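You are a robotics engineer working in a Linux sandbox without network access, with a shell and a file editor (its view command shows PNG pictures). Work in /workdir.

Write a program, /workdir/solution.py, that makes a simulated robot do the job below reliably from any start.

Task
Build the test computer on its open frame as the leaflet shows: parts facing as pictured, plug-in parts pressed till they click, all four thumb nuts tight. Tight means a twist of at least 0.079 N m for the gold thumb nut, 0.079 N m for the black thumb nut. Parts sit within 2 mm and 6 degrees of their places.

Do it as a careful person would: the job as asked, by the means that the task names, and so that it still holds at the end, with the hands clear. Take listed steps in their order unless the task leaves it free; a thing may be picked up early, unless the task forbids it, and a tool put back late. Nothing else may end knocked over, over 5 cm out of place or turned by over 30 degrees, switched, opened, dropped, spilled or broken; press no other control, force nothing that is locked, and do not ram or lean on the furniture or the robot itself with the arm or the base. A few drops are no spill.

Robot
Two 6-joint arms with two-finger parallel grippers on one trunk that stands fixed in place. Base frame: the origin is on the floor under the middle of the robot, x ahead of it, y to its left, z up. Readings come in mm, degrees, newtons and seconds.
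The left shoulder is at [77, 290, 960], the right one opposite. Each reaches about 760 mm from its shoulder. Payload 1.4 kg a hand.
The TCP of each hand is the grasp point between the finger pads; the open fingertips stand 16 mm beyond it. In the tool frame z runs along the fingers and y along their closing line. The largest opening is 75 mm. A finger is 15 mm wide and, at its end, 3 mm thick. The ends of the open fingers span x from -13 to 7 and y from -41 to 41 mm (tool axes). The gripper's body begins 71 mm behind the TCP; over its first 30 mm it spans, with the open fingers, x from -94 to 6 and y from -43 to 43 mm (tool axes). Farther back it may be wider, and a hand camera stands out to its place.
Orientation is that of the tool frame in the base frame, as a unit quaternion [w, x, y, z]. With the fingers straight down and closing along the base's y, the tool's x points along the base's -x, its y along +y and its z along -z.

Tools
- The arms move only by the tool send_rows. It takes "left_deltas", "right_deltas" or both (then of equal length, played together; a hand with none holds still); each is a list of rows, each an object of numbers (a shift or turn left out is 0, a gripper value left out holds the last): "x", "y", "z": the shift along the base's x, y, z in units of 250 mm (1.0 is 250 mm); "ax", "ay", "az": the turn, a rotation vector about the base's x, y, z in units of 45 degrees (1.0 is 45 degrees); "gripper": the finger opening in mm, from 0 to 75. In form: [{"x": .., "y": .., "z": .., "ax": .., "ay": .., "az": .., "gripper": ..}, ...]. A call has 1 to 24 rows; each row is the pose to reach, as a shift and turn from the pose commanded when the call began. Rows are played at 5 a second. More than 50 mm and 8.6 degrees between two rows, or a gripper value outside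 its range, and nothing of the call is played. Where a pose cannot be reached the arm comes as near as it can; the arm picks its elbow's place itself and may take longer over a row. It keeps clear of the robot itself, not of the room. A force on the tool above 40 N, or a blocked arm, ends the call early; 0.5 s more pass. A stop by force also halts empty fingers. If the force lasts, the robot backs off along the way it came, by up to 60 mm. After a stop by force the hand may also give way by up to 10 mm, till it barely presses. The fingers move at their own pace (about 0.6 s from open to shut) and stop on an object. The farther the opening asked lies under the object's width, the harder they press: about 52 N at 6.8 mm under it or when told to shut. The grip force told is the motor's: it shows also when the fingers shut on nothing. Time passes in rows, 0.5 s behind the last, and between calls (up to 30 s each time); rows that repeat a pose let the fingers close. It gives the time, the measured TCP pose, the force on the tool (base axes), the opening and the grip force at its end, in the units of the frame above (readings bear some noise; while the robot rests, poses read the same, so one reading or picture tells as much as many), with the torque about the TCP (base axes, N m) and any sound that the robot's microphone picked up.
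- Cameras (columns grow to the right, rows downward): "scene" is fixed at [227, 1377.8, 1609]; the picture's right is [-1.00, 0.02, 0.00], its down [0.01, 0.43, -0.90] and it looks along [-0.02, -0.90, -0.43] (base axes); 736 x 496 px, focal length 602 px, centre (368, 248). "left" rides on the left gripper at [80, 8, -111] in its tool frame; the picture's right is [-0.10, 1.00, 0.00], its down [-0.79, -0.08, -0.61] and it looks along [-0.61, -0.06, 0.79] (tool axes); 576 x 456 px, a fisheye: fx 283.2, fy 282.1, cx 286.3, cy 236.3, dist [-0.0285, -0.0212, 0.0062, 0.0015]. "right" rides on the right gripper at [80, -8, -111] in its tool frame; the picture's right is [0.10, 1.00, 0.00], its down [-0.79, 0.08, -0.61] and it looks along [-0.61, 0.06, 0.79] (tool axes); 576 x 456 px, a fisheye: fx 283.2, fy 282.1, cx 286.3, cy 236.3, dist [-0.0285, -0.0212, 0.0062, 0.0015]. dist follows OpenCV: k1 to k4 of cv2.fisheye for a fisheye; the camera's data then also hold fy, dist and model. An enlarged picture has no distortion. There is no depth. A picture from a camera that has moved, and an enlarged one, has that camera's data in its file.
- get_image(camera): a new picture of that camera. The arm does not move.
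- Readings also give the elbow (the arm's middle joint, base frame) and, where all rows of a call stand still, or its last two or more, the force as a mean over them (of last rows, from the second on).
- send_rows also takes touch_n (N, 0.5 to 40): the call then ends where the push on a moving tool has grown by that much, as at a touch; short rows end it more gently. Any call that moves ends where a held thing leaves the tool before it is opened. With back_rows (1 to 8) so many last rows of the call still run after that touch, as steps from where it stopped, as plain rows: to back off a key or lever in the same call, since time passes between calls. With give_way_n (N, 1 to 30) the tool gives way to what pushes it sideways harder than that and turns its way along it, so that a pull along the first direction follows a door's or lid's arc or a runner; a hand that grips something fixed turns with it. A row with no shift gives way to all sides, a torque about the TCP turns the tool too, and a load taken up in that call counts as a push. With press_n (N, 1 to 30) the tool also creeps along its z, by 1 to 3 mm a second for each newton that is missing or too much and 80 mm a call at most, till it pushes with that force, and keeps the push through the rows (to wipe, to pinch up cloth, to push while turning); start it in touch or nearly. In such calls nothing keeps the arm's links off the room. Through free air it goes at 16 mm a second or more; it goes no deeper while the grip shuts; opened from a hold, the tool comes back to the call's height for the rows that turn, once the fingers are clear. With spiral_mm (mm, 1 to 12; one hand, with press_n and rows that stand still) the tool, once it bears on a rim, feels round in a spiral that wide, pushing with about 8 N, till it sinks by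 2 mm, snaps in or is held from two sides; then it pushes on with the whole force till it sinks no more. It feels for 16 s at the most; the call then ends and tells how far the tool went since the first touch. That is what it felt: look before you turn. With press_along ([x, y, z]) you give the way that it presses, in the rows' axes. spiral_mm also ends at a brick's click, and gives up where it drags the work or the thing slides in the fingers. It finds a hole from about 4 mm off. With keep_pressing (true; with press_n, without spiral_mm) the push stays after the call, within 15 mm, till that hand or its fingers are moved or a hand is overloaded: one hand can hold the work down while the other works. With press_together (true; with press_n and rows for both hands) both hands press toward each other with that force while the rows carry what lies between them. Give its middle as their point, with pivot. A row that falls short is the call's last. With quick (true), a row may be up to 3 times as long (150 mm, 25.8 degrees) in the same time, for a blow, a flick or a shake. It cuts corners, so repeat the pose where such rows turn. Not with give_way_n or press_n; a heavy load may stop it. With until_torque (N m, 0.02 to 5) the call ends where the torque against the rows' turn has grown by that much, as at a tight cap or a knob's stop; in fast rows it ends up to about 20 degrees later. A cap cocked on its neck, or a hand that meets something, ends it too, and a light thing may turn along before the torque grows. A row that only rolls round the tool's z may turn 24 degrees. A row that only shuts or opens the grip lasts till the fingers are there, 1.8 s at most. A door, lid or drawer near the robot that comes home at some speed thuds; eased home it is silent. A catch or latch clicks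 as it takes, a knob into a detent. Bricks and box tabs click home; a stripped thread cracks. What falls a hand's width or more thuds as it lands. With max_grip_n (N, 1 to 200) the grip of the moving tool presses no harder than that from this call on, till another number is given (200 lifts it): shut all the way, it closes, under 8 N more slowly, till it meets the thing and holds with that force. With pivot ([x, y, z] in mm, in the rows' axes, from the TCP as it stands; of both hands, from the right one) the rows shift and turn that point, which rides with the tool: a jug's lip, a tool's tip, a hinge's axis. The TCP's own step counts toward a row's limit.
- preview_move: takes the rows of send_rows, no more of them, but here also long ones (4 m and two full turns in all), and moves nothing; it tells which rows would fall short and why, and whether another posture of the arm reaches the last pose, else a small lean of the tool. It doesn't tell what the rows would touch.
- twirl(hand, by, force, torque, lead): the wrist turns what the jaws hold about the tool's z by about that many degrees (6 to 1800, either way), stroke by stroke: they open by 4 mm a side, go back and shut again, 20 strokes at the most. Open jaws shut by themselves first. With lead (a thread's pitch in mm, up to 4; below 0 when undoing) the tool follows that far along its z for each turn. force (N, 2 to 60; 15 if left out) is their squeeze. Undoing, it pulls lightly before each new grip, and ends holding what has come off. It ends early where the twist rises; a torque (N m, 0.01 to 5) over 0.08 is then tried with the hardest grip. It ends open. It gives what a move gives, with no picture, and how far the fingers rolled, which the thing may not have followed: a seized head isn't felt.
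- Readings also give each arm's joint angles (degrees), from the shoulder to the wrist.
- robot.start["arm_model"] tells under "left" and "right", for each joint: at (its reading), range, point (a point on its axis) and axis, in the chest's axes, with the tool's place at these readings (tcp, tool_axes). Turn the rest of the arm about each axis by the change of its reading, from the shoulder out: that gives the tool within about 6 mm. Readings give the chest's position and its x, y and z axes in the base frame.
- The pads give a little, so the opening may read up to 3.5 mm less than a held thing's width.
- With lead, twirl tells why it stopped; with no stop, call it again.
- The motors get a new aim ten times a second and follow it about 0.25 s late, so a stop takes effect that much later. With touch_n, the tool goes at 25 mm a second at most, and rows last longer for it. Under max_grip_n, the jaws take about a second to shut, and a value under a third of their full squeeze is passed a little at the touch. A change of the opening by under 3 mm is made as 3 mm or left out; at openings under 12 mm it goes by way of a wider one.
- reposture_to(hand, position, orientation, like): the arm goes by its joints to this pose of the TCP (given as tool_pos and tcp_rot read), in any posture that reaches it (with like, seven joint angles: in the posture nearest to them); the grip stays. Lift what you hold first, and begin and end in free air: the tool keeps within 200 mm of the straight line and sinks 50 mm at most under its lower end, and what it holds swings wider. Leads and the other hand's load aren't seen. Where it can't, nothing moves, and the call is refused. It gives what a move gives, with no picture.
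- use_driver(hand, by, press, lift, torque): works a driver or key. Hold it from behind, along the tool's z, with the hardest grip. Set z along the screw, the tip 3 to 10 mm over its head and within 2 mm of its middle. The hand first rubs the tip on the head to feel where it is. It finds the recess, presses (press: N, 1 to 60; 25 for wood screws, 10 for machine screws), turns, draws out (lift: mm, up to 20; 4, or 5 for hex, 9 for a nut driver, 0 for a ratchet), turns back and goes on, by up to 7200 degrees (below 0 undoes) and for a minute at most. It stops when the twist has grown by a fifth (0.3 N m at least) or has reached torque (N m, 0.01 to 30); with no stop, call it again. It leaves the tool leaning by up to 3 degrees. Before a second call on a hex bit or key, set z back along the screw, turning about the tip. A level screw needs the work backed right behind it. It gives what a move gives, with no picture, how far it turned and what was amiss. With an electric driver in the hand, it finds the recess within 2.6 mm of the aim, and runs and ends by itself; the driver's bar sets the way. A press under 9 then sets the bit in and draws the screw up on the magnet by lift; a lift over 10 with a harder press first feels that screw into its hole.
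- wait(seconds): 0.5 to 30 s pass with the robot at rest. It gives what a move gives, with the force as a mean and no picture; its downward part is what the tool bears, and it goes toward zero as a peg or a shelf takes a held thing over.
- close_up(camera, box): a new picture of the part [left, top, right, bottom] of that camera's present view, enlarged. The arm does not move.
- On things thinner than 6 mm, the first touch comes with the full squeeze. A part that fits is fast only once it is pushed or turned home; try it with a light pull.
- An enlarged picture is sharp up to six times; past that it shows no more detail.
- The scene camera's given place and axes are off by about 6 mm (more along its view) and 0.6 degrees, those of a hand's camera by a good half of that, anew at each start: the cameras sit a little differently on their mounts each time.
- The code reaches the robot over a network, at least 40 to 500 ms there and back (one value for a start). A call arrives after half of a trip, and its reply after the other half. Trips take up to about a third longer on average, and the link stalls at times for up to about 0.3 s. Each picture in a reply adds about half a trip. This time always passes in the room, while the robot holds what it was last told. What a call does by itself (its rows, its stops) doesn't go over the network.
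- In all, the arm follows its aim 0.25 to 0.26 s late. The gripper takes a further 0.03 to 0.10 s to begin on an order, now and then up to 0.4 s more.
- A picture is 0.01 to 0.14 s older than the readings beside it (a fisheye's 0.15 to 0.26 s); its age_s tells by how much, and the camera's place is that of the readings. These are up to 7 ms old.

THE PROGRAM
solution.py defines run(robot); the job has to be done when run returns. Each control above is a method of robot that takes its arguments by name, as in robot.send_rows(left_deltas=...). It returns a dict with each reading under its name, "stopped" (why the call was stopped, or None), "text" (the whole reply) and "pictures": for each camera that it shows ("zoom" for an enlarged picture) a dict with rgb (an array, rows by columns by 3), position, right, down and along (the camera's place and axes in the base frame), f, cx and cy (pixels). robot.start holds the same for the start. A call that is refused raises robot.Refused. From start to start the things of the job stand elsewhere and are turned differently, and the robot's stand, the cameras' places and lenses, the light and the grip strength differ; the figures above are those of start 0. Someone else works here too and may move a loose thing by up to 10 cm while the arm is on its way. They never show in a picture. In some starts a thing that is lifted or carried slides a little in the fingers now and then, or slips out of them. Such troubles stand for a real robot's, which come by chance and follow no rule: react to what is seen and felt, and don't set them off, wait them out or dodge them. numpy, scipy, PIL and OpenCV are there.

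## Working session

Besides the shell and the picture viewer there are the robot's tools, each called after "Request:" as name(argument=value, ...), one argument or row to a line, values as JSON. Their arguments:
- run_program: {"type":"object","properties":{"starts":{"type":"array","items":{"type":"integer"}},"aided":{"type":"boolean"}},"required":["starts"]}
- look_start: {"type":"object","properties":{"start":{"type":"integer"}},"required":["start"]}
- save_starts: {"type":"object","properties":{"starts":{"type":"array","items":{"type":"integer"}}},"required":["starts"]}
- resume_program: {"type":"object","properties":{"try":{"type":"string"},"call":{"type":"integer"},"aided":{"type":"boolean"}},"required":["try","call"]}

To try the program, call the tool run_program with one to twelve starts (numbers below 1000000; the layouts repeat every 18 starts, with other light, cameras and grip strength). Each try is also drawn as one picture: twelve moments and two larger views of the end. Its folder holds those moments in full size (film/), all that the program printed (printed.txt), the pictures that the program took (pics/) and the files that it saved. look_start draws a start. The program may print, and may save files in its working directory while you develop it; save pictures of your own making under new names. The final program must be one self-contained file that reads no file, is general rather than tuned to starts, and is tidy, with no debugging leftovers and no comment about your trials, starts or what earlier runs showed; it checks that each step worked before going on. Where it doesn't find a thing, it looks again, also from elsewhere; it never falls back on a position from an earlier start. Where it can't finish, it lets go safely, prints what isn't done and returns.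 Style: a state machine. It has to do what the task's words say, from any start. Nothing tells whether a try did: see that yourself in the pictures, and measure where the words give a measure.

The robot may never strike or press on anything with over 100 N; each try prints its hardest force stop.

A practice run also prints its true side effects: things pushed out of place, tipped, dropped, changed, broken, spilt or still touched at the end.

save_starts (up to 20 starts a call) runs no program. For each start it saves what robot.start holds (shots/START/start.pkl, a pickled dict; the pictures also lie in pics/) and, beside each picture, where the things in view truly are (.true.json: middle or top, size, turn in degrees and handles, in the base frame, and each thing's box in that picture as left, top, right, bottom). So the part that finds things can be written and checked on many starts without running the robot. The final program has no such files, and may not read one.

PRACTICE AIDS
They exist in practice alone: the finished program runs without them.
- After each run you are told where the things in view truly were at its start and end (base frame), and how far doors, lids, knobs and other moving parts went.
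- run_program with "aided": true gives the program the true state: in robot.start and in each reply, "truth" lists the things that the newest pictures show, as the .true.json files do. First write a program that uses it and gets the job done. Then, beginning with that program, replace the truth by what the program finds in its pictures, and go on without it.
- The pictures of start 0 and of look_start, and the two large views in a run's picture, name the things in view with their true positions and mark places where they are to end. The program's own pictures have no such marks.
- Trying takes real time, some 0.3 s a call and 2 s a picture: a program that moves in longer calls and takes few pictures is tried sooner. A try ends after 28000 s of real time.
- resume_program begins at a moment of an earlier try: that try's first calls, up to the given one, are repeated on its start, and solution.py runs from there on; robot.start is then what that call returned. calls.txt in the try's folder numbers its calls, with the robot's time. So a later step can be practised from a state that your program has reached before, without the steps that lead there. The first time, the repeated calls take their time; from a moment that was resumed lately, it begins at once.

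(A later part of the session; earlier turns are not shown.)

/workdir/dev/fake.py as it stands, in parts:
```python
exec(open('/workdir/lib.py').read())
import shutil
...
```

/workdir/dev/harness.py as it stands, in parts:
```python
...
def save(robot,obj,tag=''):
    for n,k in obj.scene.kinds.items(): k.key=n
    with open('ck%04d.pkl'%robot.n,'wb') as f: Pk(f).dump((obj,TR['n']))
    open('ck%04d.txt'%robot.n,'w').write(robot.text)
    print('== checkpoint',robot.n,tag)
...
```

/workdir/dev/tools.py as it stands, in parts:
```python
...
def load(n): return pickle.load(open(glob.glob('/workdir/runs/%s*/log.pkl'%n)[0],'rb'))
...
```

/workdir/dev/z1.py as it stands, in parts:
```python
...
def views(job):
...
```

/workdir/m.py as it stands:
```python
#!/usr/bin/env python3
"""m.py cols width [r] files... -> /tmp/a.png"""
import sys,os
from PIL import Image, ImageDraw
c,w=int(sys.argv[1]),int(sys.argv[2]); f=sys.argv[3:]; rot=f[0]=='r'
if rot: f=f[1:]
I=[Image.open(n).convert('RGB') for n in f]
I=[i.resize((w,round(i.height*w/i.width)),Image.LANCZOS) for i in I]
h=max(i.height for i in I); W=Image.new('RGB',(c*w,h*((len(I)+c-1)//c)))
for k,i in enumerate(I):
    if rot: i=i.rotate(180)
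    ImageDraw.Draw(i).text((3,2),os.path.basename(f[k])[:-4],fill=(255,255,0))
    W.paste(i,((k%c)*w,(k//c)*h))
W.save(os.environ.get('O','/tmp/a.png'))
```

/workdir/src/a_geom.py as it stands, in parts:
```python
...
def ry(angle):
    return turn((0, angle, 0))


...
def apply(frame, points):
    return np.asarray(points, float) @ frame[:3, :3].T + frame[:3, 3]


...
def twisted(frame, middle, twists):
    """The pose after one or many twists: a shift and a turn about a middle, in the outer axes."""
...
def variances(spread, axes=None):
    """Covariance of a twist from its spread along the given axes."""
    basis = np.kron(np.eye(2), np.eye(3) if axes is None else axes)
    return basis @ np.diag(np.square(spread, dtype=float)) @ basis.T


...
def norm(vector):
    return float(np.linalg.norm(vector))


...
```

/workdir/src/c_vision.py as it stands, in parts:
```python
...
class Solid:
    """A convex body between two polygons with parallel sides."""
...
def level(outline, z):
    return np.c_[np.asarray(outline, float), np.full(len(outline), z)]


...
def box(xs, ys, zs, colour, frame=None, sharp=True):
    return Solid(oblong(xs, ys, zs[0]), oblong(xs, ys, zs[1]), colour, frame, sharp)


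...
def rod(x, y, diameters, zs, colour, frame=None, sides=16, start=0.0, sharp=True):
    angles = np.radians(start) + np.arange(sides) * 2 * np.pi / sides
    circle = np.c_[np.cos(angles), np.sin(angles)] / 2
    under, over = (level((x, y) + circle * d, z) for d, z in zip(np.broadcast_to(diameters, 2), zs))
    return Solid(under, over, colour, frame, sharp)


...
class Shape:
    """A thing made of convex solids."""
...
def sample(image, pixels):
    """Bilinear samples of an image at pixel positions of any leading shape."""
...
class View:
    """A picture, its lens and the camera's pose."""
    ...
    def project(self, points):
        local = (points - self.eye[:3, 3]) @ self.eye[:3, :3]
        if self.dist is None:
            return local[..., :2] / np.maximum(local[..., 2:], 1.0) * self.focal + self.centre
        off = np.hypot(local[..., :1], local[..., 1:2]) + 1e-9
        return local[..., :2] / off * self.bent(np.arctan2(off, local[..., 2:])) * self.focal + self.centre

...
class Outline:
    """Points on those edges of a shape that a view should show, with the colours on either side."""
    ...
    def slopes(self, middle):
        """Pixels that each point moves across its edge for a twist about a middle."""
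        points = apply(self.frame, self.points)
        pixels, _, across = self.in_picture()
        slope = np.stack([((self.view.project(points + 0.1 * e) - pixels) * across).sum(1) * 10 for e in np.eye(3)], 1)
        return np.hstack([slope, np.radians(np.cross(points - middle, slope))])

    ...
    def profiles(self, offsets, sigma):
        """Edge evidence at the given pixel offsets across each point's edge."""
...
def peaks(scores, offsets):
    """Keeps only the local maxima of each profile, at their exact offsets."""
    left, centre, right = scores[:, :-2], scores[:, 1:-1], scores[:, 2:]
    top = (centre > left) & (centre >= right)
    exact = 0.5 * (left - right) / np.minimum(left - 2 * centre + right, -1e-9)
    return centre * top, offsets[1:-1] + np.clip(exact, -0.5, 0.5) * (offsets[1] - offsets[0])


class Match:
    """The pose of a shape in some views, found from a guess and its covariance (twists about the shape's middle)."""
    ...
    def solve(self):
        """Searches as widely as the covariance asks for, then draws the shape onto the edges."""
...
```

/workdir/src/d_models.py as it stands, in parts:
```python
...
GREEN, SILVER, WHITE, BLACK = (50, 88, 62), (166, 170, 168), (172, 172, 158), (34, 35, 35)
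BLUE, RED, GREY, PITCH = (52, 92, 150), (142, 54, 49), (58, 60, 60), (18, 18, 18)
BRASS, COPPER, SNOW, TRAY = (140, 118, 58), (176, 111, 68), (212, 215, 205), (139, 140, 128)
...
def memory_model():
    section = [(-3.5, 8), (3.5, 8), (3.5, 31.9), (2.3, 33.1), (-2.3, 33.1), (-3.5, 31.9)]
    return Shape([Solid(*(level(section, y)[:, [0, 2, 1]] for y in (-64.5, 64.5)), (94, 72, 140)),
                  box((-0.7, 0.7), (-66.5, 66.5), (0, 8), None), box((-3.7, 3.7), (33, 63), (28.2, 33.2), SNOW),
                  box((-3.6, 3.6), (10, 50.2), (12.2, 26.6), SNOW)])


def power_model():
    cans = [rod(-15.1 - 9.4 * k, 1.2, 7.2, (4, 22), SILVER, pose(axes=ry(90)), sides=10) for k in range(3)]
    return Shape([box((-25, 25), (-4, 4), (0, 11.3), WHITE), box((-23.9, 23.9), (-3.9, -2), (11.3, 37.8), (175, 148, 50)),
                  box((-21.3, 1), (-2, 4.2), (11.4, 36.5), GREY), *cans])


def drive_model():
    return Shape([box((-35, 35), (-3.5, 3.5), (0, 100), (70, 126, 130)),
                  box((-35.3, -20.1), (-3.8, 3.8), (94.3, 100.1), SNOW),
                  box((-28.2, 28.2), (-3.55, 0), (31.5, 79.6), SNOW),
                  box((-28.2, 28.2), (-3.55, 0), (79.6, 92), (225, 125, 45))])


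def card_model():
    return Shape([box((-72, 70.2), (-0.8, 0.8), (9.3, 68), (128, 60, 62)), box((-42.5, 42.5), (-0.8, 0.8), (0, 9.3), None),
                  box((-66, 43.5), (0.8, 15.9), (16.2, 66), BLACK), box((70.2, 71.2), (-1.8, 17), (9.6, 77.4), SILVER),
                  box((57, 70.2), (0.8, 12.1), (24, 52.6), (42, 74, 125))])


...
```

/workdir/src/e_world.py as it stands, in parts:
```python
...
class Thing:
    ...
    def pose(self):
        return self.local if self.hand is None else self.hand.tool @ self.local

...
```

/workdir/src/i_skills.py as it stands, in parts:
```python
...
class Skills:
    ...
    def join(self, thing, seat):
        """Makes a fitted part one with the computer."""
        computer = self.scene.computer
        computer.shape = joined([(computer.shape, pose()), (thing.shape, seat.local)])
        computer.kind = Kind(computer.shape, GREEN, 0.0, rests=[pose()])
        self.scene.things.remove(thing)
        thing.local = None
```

Request:
run_program(
  starts=[13,11],
)

```text
start 13: the program ran to its end; ended at 123 s after 93 calls; force stops 0; side effects: none; picture: runs/042_start13/film.png
truly, at the start (base frame, mm): open test frame middle [605.0, 79.0, 756.0], turned -88.0 degrees; bare mainboard middle [565.0, 345.0, 776.0], turned -90.0 degrees; desktop processor middle [415.0, 405.0, 758.0], turned -90.0 degrees; contact frame middle [415.0, 310.0, 759.0], turned -90.0 degrees; gold thumb nut middle [413.0, 491.0, 747.0], turned -126.0 degrees; black thumb nut middle [460.0, 121.0, 747.0], turned 77.0 degrees; purple memory module middle [399.0, -160.0, 760.0], turned -90.0 degrees; gold thumb nut middle [367.0, 67.0, 747.0], turned -4.0 degrees; black thumb nut middle [413.0, 149.0, 747.0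], turned 13.0 degrees; purple memory module middle [440.0, -160.0, 760.0], turned -90.0 degrees; chipset heat sink middle [449.0, 9.0, 749.0], turned 67.0 degrees; start button module middle [344.0, -304.0, 748.0], turned 76.0 degrees; plug-in power module middle [420.0, -277.0, 763.0], turned -90.0 degrees; tower cooler middle [696.0, -299.0, 767.0], turned 178.0 degrees; cooler fan middle [453.0, -386.0, 752.0], turned -135.0 degrees; slim graphics card middle [565.0, -280.0, 783.0], turned -90.0 degrees
truly, at the end (base frame, mm): open test frame middle [605.0, 79.0, 756.0], turned -88.0 degrees; bare mainboard middle [565.0, 345.0, 776.0], turned -90.0 degrees; desktop processor middle [415.0, 405.0, 758.0], turned -90.0 degrees; contact frame middle [415.0, 310.0, 759.0], turned -90.0 degrees; gold thumb nut middle [413.0, 491.0, 747.0], turned -126.0 degrees; black thumb nut middle [460.0, 121.0, 747.0], turned 77.0 degrees; purple memory module middle [399.0, -160.0, 760.0], turned -90.0 degrees; gold thumb nut middle [367.0, 67.0, 747.0], turned -4.0 degrees; black thumb nut middle [413.0, 149.0, 747.0], turned 13.0 degrees; purple memory module middle [440.0, -160.0, 760.0], turned -90.0 degrees; chipset heat sink middle [449.0, 9.0, 749.0], turned 67.0 degrees; start button module middle [344.0, -304.0, 748.0], turned 76.0 degrees; plug-in power module middle [420.0, -277.0, 763.0], turned -90.0 degrees; tower cooler middle [696.0, -299.0, 767.0], turned 178.0 degrees; cooler fan middle [425.0, -408.0, 752.0], turned -133.0 degrees; slim graphics card middle [565.0, -280.0, 783.0], turned -90.0 degrees
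-1.2 -1.3  2.   0.   0.4  0.4] @[ 404.4 -283.8  746. ]
024 iden cooler        BAD q0.13 s0.14 c0.13 n82 su4.7 tw[-13.5  18.3  -1.6 -13.5   2.8  -8.8] @[ 708.5 -280.6  741.1]
025 meas tray          ok  q0.69 s0.63 c0.74 n383 su3.5 tw[ 6.5 -4.3 -0.7  0.1 -0.1 -0. ] @[557.7 335.5 740.6]
026 meas memory        ok  q0.77 s0.77 c0.77 n467 su1.0 tw[-0.3 -0.5  0.6  0.2  0.1  0.1] @[ 383.5 -165.8  744.6]
027 meas memory        ok  q0.67 s0.65 c0.68 n468 su0.5 tw[ 0.1 -0.1  0.2  0.1  0.9  0. ] @[ 426.5 -165.4  744.2]
028 meas tray          ok  q0.70 s0.66 c0.75 n402 su1.9 tw[ 1.3 -3.   2.  -0.1 -0.4 -0.1] @[553.9 336.4 741.3]
029 iden cooler        ok  q0.75 s0.73 c0.77 n407 su3.7 tw[-26.6   0.4  -0.4   0.3  -0.2   0.3] @[ 681.4 -344.   805.1]
== checkpoint 62 surveyed
  mainboard      ([0.5, -0.0, 34.7], 0, 0) True
  processor      ([-149.5, 59.8, 18.4], 0, 0) True
  contact frame  ([-149.4, -35.1, 19.2], 0, 0) True
  memory         ([-166.2, -505.2, 20.7], 0, 3) True
  memory         ([-125.1, -505.0, 20.6], 0, 3) True
  power module   ([-145.4, -621.9, 22.9], 0, 0) True
  drive          ([-20.0, -568.0, 54.3], 0, 0) True
  card           ([-0.2, -624.3, 42.5], 0, 0) True
  cooler         ([132.4, -643.3, 26.0], 88, 118) True
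  fan            ([-110.7, -736.9, 10.9], 43, 89) True
  frame          ([39.7, -265.5, 16.3], 2, 0) True
  heat sink      ([-115.6, -335.7, 8.9], -23, 0) True
  gold nut       ([-151.3, 145.1, 7.4], -14, 0) True
  gold nut       ([-197.6, -278.2, 7.4], -7, 0) True
  button         ([-222.5, -648.7, 8.0], -13, 90) True
  black nut      ([-105.5, -223.9, 7.4], -6, 0) True
  black nut      ([-152.0, -196.4, 7.4], 1, 0) True
fan [[   0.01   -0.71   -0.71  440.13]
 [   0.01    0.71   -0.71 -397.23]
 [   1.      0.      0.01  750.87]
 [   0.      0.      0.      1.  ]]
030 meas fan           ok  q0.75 s0.76 c0.75 n440 su2.7 tw[-1.9  5.5  2.7  0.4 -0.4 -0.2] @[ 438.2 -391.7  753.6]
snap 31
probe (26, 0, 0) [26.67  0.9   0.39] [ 0.1 -0.2  4.4]
probe (0, 26, 0) [-0.35 25.39  0.44] [0.6 0.3 4.2]
probe (0, 0, 0) [-0.62 -0.18  0.42] [-1.1  0.   2. ]
force [0.  1.5 1.8]
032 meas fan           ok  q0.78 s0.78 c0.79 n332 su2.2 tw[  2.5 -22.   -0.5   0.1  -0.6   2.1] @[ 441.3 -415.4  752.1]
DRAG 4 [ -0.05 -27.44  -0.03] [  0.7  -21.97  -0.27]
force [4.2 1.  8.5]
033 meas fan           ok  q0.79 s0.77 c0.81 n337 su2.0 tw[-28.9   1.3  -0.3   0.1  -0.1   0.2] @[ 410.5 -414.   752. ]
DRAG 8 [-31.57   0.51  -0.12] [-28.88   1.    -0.1 ]
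== checkpoint 93 dragged

start 11: the program ran to its end; ended at 277 s after 159 calls; force stops 0; side effects: wpc drive is still touched; picture: runs/042_start11/film.png
truly, at the start (base frame, mm): open test frame middle [505.0, -27.0, 756.0], turned -89.0 degrees; bare mainboard middle [515.0, 245.0, 776.0], turned -90.0 degrees; desktop processor middle [365.0, 305.0, 758.0], turned -90.0 degrees; contact frame middle [365.0, 210.0, 759.0], turned -90.0 degrees; gold thumb nut middle [314.0, -58.0, 747.0], turned 26.0 degrees; black thumb nut middle [340.0, 386.0, 747.0], turned 62.0 degrees; purple memory module middle [349.0, -260.0, 760.0], turned -90.0 degrees; gold thumb nut middle [357.0, -50.0, 747.0], turned 14.0 degrees; black thumb nut middle [311.0, -330.0, 747.0], turned -87.0 degrees; purple memory module middle [390.0, -260.0, 760.0], turned -90.0 degrees; chipset heat sink middle [648.0, -132.0, 749.0], turned 26.0 degrees; start button module middle [308.0, -140.0, 748.0], turned 5.0 degrees; plug-in power module middle [370.0, -376.0, 763.0], turned -90.0 degrees; tower cooler middle [616.0, -308.0, 768.0], turned -111.0 degrees; cooler fan middle [452.0, -230.0, 784.0], turned -90.0 degrees; slim graphics card middle [515.0, -380.0, 783.0], turned -90.0 degrees
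truly, at the end (base frame, mm): open test frame middle [505.0, -27.0, 756.0], turned -89.0 degrees; bare mainboard middle [515.0, 245.0, 776.0], turned -90.0 degrees; desktop processor middle [365.0, 305.0, 758.0], turned -90.0 degrees; contact frame middle [365.0, 210.0, 759.0], turned -90.0 degrees; gold thumb nut middle [314.0, -58.0, 747.0], turned 26.0 degrees; black thumb nut middle [340.0, 386.0, 747.0], turned 62.0 degrees; purple memory module middle [350.0, -256.0, 764.0], turned -90.0 degrees; gold thumb nut middle [357.0, -50.0, 747.0], turned 14.0 degrees; purple memory module middle [390.0, -260.0, 760.0], turned -90.0 degrees; chipset heat sink middle [648.0, -132.0, 749.0], turned 26.0 degrees; start button module middle [308.0, -140.0, 748.0], turned 5.0 degrees; plug-in power module middle [370.0, -377.0, 763.0], turned -90.0 degrees; tower cooler middle [616.0, -308.0, 768.0], turned -111.0 degrees; cooler fan middle [452.0, -230.0, 784.0], turned -90.0 degrees; slim graphics card middle [515.0, -375.0, 786.0], turned -90.0 degrees; test drive middle [410.0, -92.0, 900.0], turned 0.0 degrees
yed
  mainboard      ([0.6, 0.4, 34.8], 0, 0) True
  processor      ([-149.6, 60.3, 18.4], 0, 0) True
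  contact frame  ([-149.8, -34.1, 20.3], 0, 0) True
  memory         ([-165.7, -504.8, 20.6], 0, 3) True
  memory         ([-125.6, -505.1, 20.6], 0, 1) True
  power module   ([-145.2, -622.4, 23.0], 0, 5) True
  drive          ([-20.2, -567.8, 54.1], 0, 0) True
  card           ([-0.5, -625.3, 42.5], 0, 1) True
  cooler         None False
  fan            ([-62.1, -473.8, 44.1], 0, 1) True
  frame          ([-11.0, -270.3, 16.3], 1, 1) True
  heat sink      ([129.6, -372.4, 8.9], 26, 0) True
  gold nut       ([-200.9, -303.3, 7.5], -1, 0) True
  gold nut       ([-158.6, -295.4, 7.4], 5, 0) True
  button         ([-207.6, -384.8, 8.0], -85, 90) True
  black nut      ([-174.5, 140.9, 7.4], -8, 1) True
  black nut      None False
power module 1.5702176124357143 [ 0.26 -0.08 -0.96]
033 meas power module  ok  q0.57 s0.46 c0.71 n400 su3.7 tw[-2.2 -2.3  3.5  0.9 -0.3 -0.8] @[ 354.3 -378.4  747.6]
034 meas power module  ok  q0.51 s0.44 c0.58 n406 su3.0 tw[-2.6  1.  -0.3  0.6  0.6  0.3] @[ 353.4 -376.2  744.1]
close_on miss [ 0.12 -0.06  1.95]
close_on miss [ 1.46 -0.54  0.8 ]
gripped 8.2 8.1
kept power module 35
kept power module 36
kept power module 37
memory 0.5913786065490044 [-0.06 -0.   -1.  ]
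038 meas memory        ok  q0.68 s0.66 c0.70 n354 su2.7 tw[ 4.8 -3.2  0.8 -0.3 -0.6  0.5] @[ 340.  -260.1  744.8]
039 meas memory        ok  q0.58 s0.60 c0.56 n327 su3.3 tw[ 2.  -0.5 -0.7  0.1  1.   0. ] @[ 337.6 -258.6  743.3]
close_on miss [-0.4   2.65 -0.2 ]
close_on miss [-0.57 -0.32  0.53]
gripped 6.2 7.0
kept memory 40
kept memory 41
kept memory 42
card 1.2827601643487891 [ 0.26 -0.02 -0.96]
043 meas card          ok  q0.70 s0.76 c0.64 n553 su4.2 tw[ 5.  -1.2  1.3  1.  -1.1 -0.1] @[ 507.4 -386.3  745.1]
044 meas card          ok  q0.68 s0.76 c0.61 n546 su2.9 tw[ 2.3  0.9  0.2  0.3 -0.5  0.1] @[ 505.3 -385.4  743.9]
close_on miss [-0.75 -1.06 -2.82]
close_on miss [-0.87  0.11 -1.01]
gripped 16.4 16.7
kept card 45
kept card 46
kept card 47
drive 1.3828224011567378 [ 0.26  0.01 -0.96]
048 meas drive         ok  q0.63 s0.68 c0.59 n403 su1.1 tw[ 1.5  0.1 -0.3  0.2 -0.1  0.2] @[ 483.4 -319.3  743.7]
049 meas drive         ok  q0.48 s0.50 c0.46 n386 su1.7 tw[ 0.8 -0.4  0.5 -0.  -0.2  0.2] @[ 483.3 -320.1  744.4]
close_on miss [-0.08  0.72  1.08]
close_on miss [ 0.58 -0.6   1.17]
close_on miss [-0.12  0.41 -0.68]
gripped 6.2 7.0
kept drive 50
kept drive 51
kept drive 52
```

```bash
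cd /workdir && ./m.py 4 480 runs/042_start11/m03[5-7].jpg runs/042_start11/m04[0-2].jpg runs/042_start11/m04[5-7].jpg runs/042_start11/m05[0-2].jpg
```

```text
(no output)
```

View /tmp/a.png

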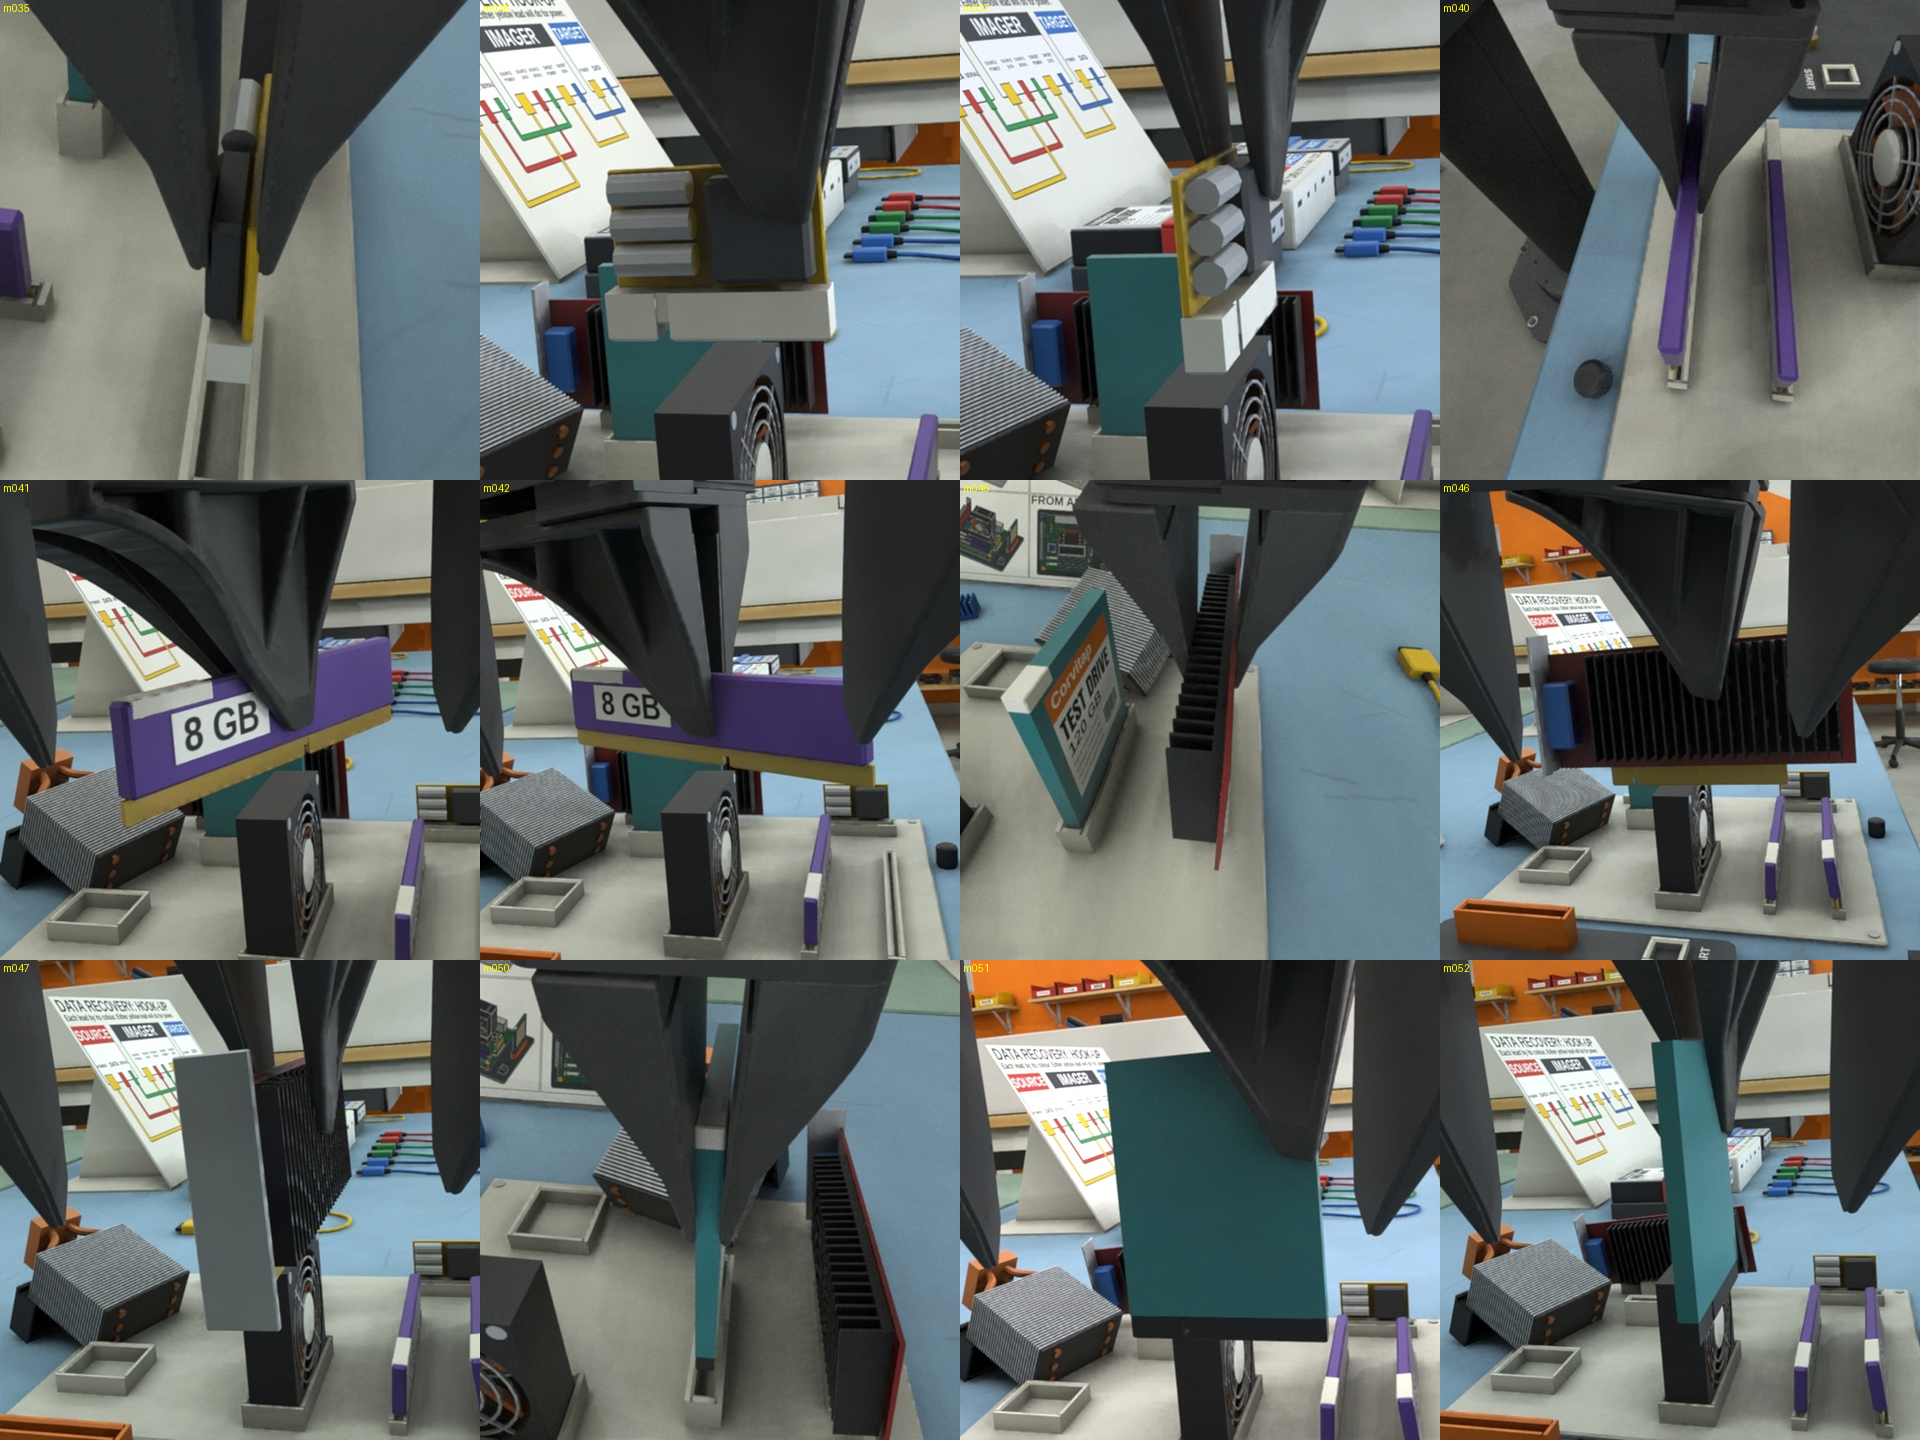

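```bash
cd /workdir && cat lib.py && cat > dev/z2.py <<'E'
exec(open('/workdir/lib.py').read())
import pickle
LOG=pickle.load(open('/workdir/runs/042_start11/views.pkl','rb'))
def mkview(e):
    v=View.__new__(View); v.__dict__.update(e[2]); v.rgb=e[1].astype(np.float32); v.blurs={}; return v
def fit(i,shape,sp=(8,8,8,3,3,3)):
    v=mkview(LOG[i]); m=Match([v],shape,LOG[i][3],variances(sp),[]).solve(); m=Match([v],shape,m.frame,variances((1,1,1,1,1,1)),[]).solve(); return v,m
def rect(v,T,shape,axis,level,lo,hi,k):
    a=1-axis; us=np.arange(lo[0],hi[0],1/k); zs=np.arange(hi[1],lo[1],-1/k)
    P=np.zeros((len(zs),len(us),3)); P[...,a]=us[None]; P[...,2]=zs[:,None]; P[...,axis]=level
    im=np.clip(255*(np.clip(sample(v.rgb,v.project(apply(T,P))),0,255)/255)**.65,0,255).astype(np.uint8).copy()
    st=5 if k>6 else 10
    for u in range(-100,101,st):
        x=int(round((u-lo[0])*k))
        if 0<=x<im.shape[1]: im[::4,x]=(255,255,0); cv2.putText(im,str(u),(x+1,12),0,.35,(255,0,255),1)
    for z in range(0,120,st):
        y=int(round((hi[1]-z)*k))
        if 0<=y<im.shape[0]: im[y,::4]=(255,255,0); cv2.putText(im,str(z),(1,y-1),0,.35,(255,0,255),1)
    return im
def over(v,shape,T):
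    im=np.ascontiguousarray(np.clip(255*(np.clip(v.rgb,0,255)/255)**.7,0,255).astype(np.uint8)); o=Outline(v,shape,T,[],1500)
    for p in v.project(apply(T,o.points)): cv2.circle(im,(int(round(p[0]*8)),int(round(p[1]*8))),5,(255,0,255),-1,cv2.LINE_AA,3)
    return im[::-1,::-1]
E
cat > /tmp/t.py <<'E'
exec(open('/workdir/dev/z2.py').read())
for i,sh,ax,lv,lo,hi,k in ((1,power_model(),1,4,(-30,-4),(30,42),12),(5,memory_model(),0,-3.5,(-72,-6),(72,40),5),(7,card_model(),1,0.8,(-78,-6),(78,82),5),(10,drive_model(),1,3.5,(-42,-6),(42,106),6)):
    v,m=fit(i,sh); print(i,m.support,m.twist.round(1)); cv2.imwrite('/tmp/r%02d.png'%i,rect(v,m.frame,sh,ax,lv,lo,hi,k)[...,::-1]); cv2.imwrite('/tmp/o%02d.png'%i,over(v,sh,m.frame)[...,::-1])
E
python3 /tmp/t.py && ./m.py 4 480 /tmp/o01.png /tmp/o05.png /tmp/o07.png /tmp/o10.png && cp /tmp/a.png /tmp/b.png && python3 -c "
from PIL import Image
a=[Image.open('/tmp/r%02d.png'%i) for i in (1,5,7,10)]; b=Image.open('/tmp/b.png')
o=Image.new('RGB',(2020,1160)); o.paste(b,(0,0)); o.paste(a[0],(0,482)); o.paste(a[1],(725,482)); o.paste(a[2],(725,716)); o.paste(a[3],(1510,482)); o.save('/tmp/a.png')"
```

```text
import glob,os
for f in sorted(glob.glob('/workdir/src/*.py'))+['/workdir/dev/tools.py','/workdir/dev/trace.py']: exec(compile(open(f).read(),f,'exec'))
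if os.path.exists('/tmp/a.png'): os.remove('/tmp/a.png')
1 0.40623327012187394 [ 0.  -0.1 -0.   0.1  0.1 -0.2]
5 0.5788813567688885 [-0.1 -0.1 -0.  -0.1  0.   0.1]
7 0.42451309111734037 [ 0.  -0.1 -0.1  0.1  0.  -0. ]
10 0.6076333854512951 [-0.  0.  0. -0. -0. -0.]
```

View /tmp/a.png

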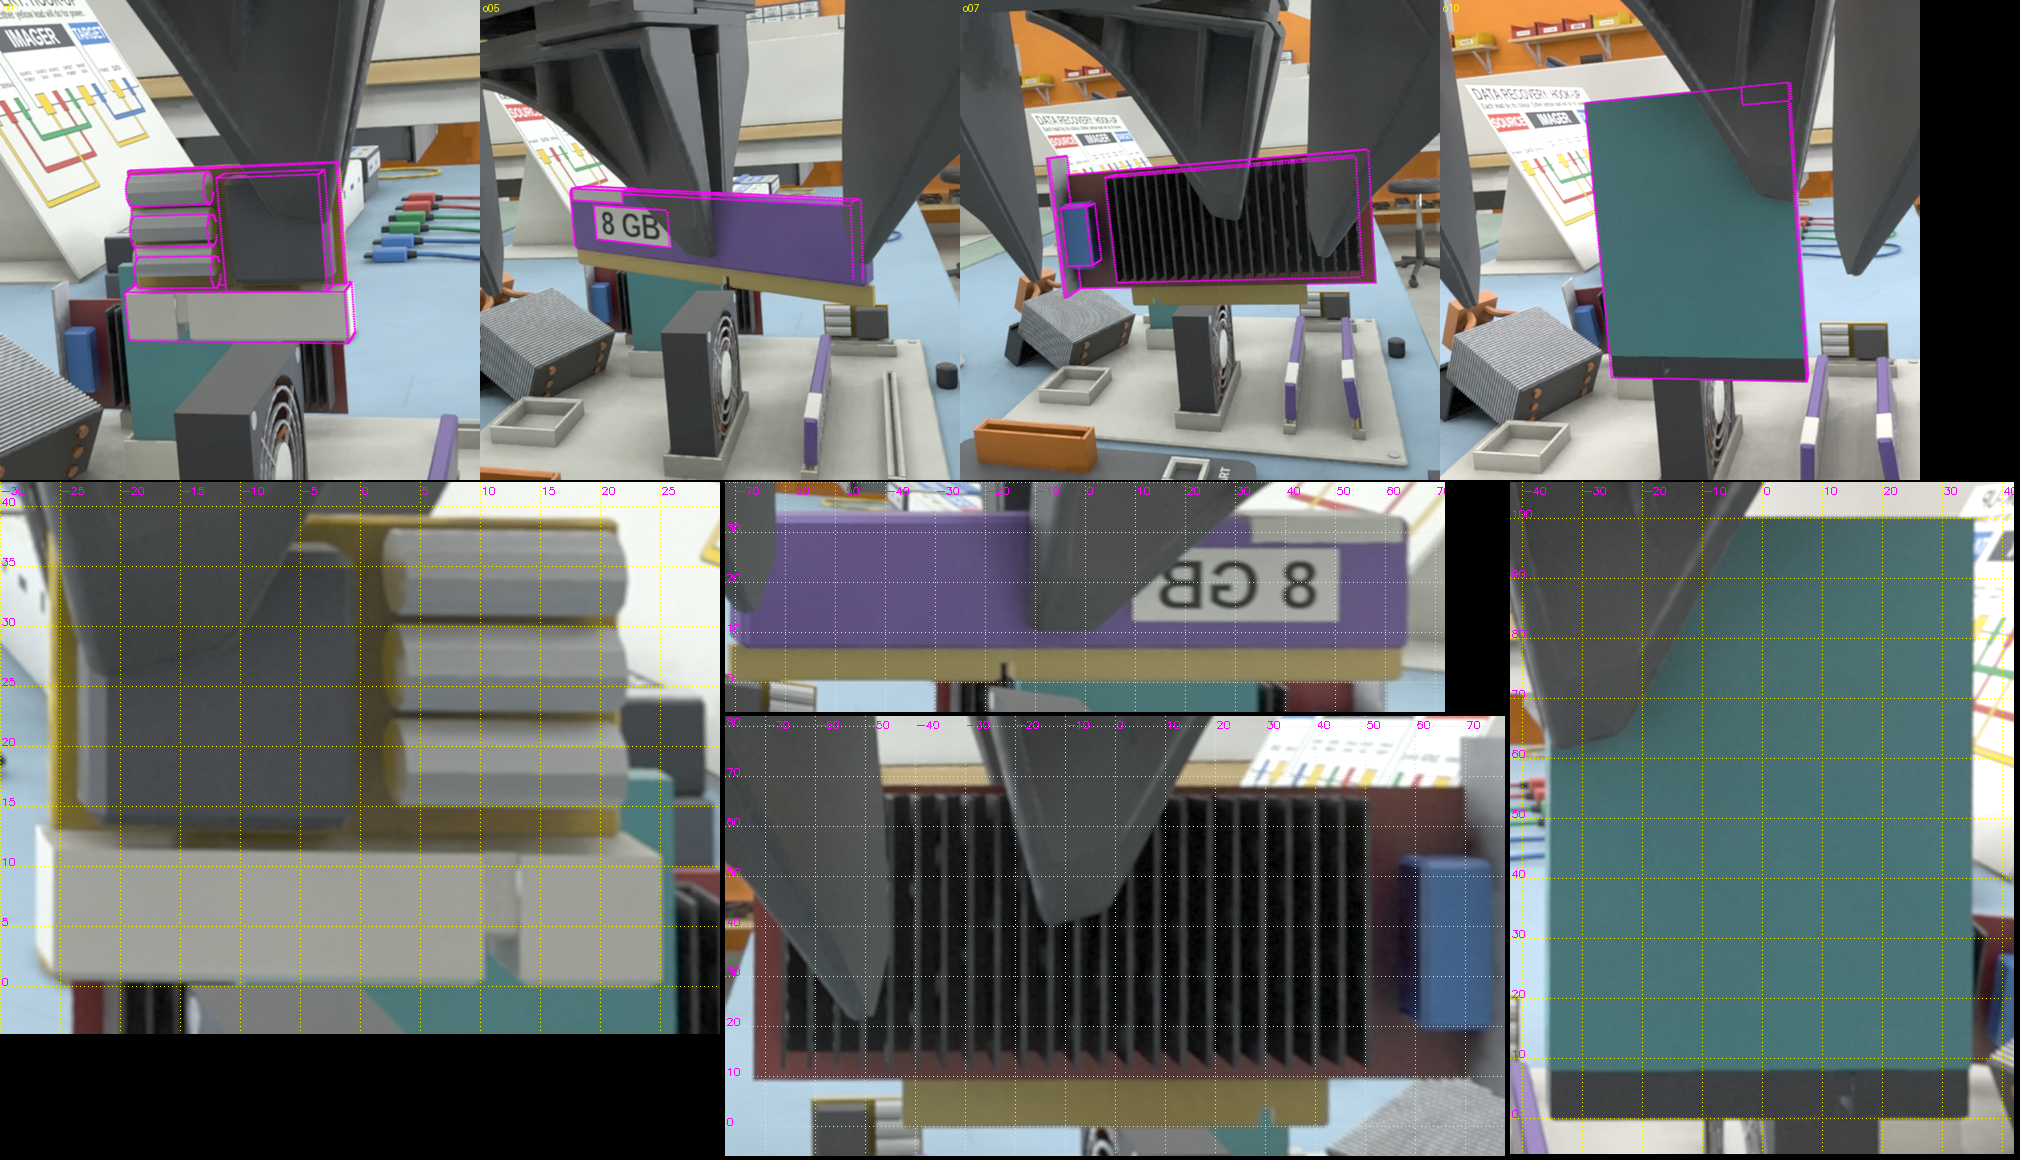

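```bash
cd /workdir && cat >> dev/z2.py <<'E'
def fit_params(model,P,free,shots,reaches=(2,1.5,1,1,.7,.5,.5),psig=1.5):
    """shots: list of [view,T,others]"""
    P=dict(P); P0=dict(P); nP=len(free); N=nP+6*len(shots)
    for reach in reaches:
        sh=model(P); E=sh.edges; dE=np.array([(model(dict(P,**{k:P[k]+.01})).edges-E)/.01 for k in free]); lines=[]
        for si,(v,T,oth) in enumerate(shots):
            o=Outline(v,sh,T,oth,1000); mid=apply(T,sh.middle)
            d=E[:,1]-E[:,0]; s=np.clip(((o.points[:,None]-E[:,0])*d).sum(-1)/(d*d).sum(1),0,1); dist=np.linalg.norm(o.points[:,None]-E[:,0]-s[...,None]*d,axis=-1); e=dist.argmin(1); s=s[np.arange(len(e)),e][:,None]
            wide=max(reach/o.grain,2.5); off=np.linspace(-wide-1,wide+1,int(min(4*wide,40))//2*2+5); sc=o.profiles(off,max(.8,min(wide/6,.5/o.grain)))
            sl=o.slopes(mid); R=np.zeros((len(e),N)); R[:,:nP]=np.einsum('pni,ni->np',dE[:,e,0]*(1-s)+dE[:,e,1]*s,sl[:,:3]@T[:3,:3]); R[:,nP+6*si:nP+6*si+6]=sl
            lines.append((R,*peaks(sc,off),o.weight,wide))
        sig=np.r_[[psig]*nP,np.tile([3,3,3,2,2,2],len(shots))]; prior=np.diag(1/sig**2); cur=np.r_[[P[k]-P0[k] for k in free],np.zeros(N-nP)]; step=np.zeros(N)
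        for narrow in (.6,.6,.45,.45,.3,.3):
            H=prior.copy(); b=-prior@cur; su=[]
            for R,sc,pl,w,wide in lines:
                width=max(narrow*wide,.9); ch=sc*np.exp(-.5*((pl-(R@step)[:,None])/width)**2); m=ch.sum(1); tg=(ch*pl).sum(1)/(m+1e-12); tr=w*m/(m+.05); s=.2*tr/(.6*width)**2
                H+=(R.T*s)@R; b+=R.T@(s*tg); su.append(tr.sum()/w.sum())
            step=np.linalg.solve(H,b)
        for k,x in zip(free,step): P[k]+=x
        for si,s in enumerate(shots): s[1]=twisted(s[1],apply(s[1],sh.middle),step[nP+6*si:nP+6*si+6])
    sd=np.sqrt(np.diag(np.linalg.inv(H)))
    print(' '.join('%s=%.1f(%.1f)'%(k,P[k],s) for k,s in zip(free,sd)),np.round(su,2)); return P
E
cat > /tmp/t.py <<'E'
exec(open('/workdir/dev/z2.py').read())
import json,glob
def pics(run,name):
    """zoom pictures of a run in which a part was measured"""
def mem(P):
    w=P['w'];c=P['c'];t=P['t'];b=P['b'];L=66.5
    section=[(-w,b),(w,b),(w,t-c),(w-c,t),(c-w,t),(-w,t-c)]
    return Shape([Solid(*(level(section,y)[:,[0,2,1]] for y in (-P['l'],P['l'])),(94,72,140)),box((-P['g'],P['g']),(-L,L),(0,b),(160,140,70)),
      box((-w-.2,w+.2),(P['m0'],P['m1']),(P['m2'],t+.1),SNOW),box((-w-.1,w+.1),(P['a0'],P['a1']),(P['a2'],P['a3']),SNOW)])
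def power(P):
    c=P['c'];y1=P['y1']
    cans=[rod(-P['k0']-P['kd']*k,P['ky'],P['d'],(P['k1'],P['k2']),SILVER,pose(axes=ry(90)),sides=10) for k in range(3)]
    block=Solid(*(level([(P['b0'],-2.),(P['b1'],-2.),(P['b1'],y1-c),(P['b1']-c,y1),(P['b0']+c,y1),(P['b0'],y1-c)],z) for z in (P['b2'],P['b3'])),GREY)
    return Shape([box((-25,25),(-4,4),(0,P['h']),WHITE),box((-P['p'],P['p']),(P['p0'],P['p1']),(P['h'],P['pt']),(175,148,50)),block,*cans])
ims=[]
for model,P,idx in ((mem,dict(w=3.5,c=1.2,t=33,b=7,l=66.5,g=.8,m0=35.6,m1=65.5,m2=28.2,a0=12,a1=53,a2=12.2,a3=26.6),(3,4,5)),
   (power,dict(h=11,p=24,p0=-3.8,p1=-2.2,pt=38,b0=-22,b1=0,b2=13.5,b3=36.5,y1=4.2,c=1.2,k0=18.3,kd=8,ky=1.2,d=7,k1=4,k2=22),(0,1,2))):
    shots=[]
    for i in idx:
        v,m=fit(i,model(P),(2,2,2,2,2,2) if i%3==0 else (8,8,8,3,3,3))
        oth=[]
        shots.append([v,m.frame,oth])
    P=fit_params(model,P,list(P),shots)
    ims+=[over(v,model(P),T) for v,T,_ in shots]
for i,im in enumerate(ims): cv2.imwrite('/tmp/o%d.png'%i,im[...,::-1])
E
python3 /tmp/t.py && ./m.py 3 600 /tmp/o[0-5].png
```

```text
w=3.4(0.0) c=0.0(0.0) t=32.8(0.1) b=7.0(0.1) l=66.0(0.1) g=1.5(0.2) m0=34.2(0.2) m1=64.5(0.2) m2=27.8(0.1) a0=10.1(0.1) a1=51.4(0.1) a2=12.2(0.1) a3=26.6(0.1) [0.71 0.72 0.67]
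h=11.0(0.0) p=24.0(0.0) p0=-3.8(0.0) p1=-2.0(0.0) pt=38.4(0.1) b0=-24.1(0.1) b1=0.0(0.1) b2=11.1(0.0) b3=36.5(0.1) y1=4.1(0.0) c=-0.7(0.2) k0=18.1(0.1) kd=8.2(0.0) ky=1.9(0.0) d=7.3(0.0) k1=4.6(0.1) k2=22.6(0.1) [0.55 0.51 0.59]
```

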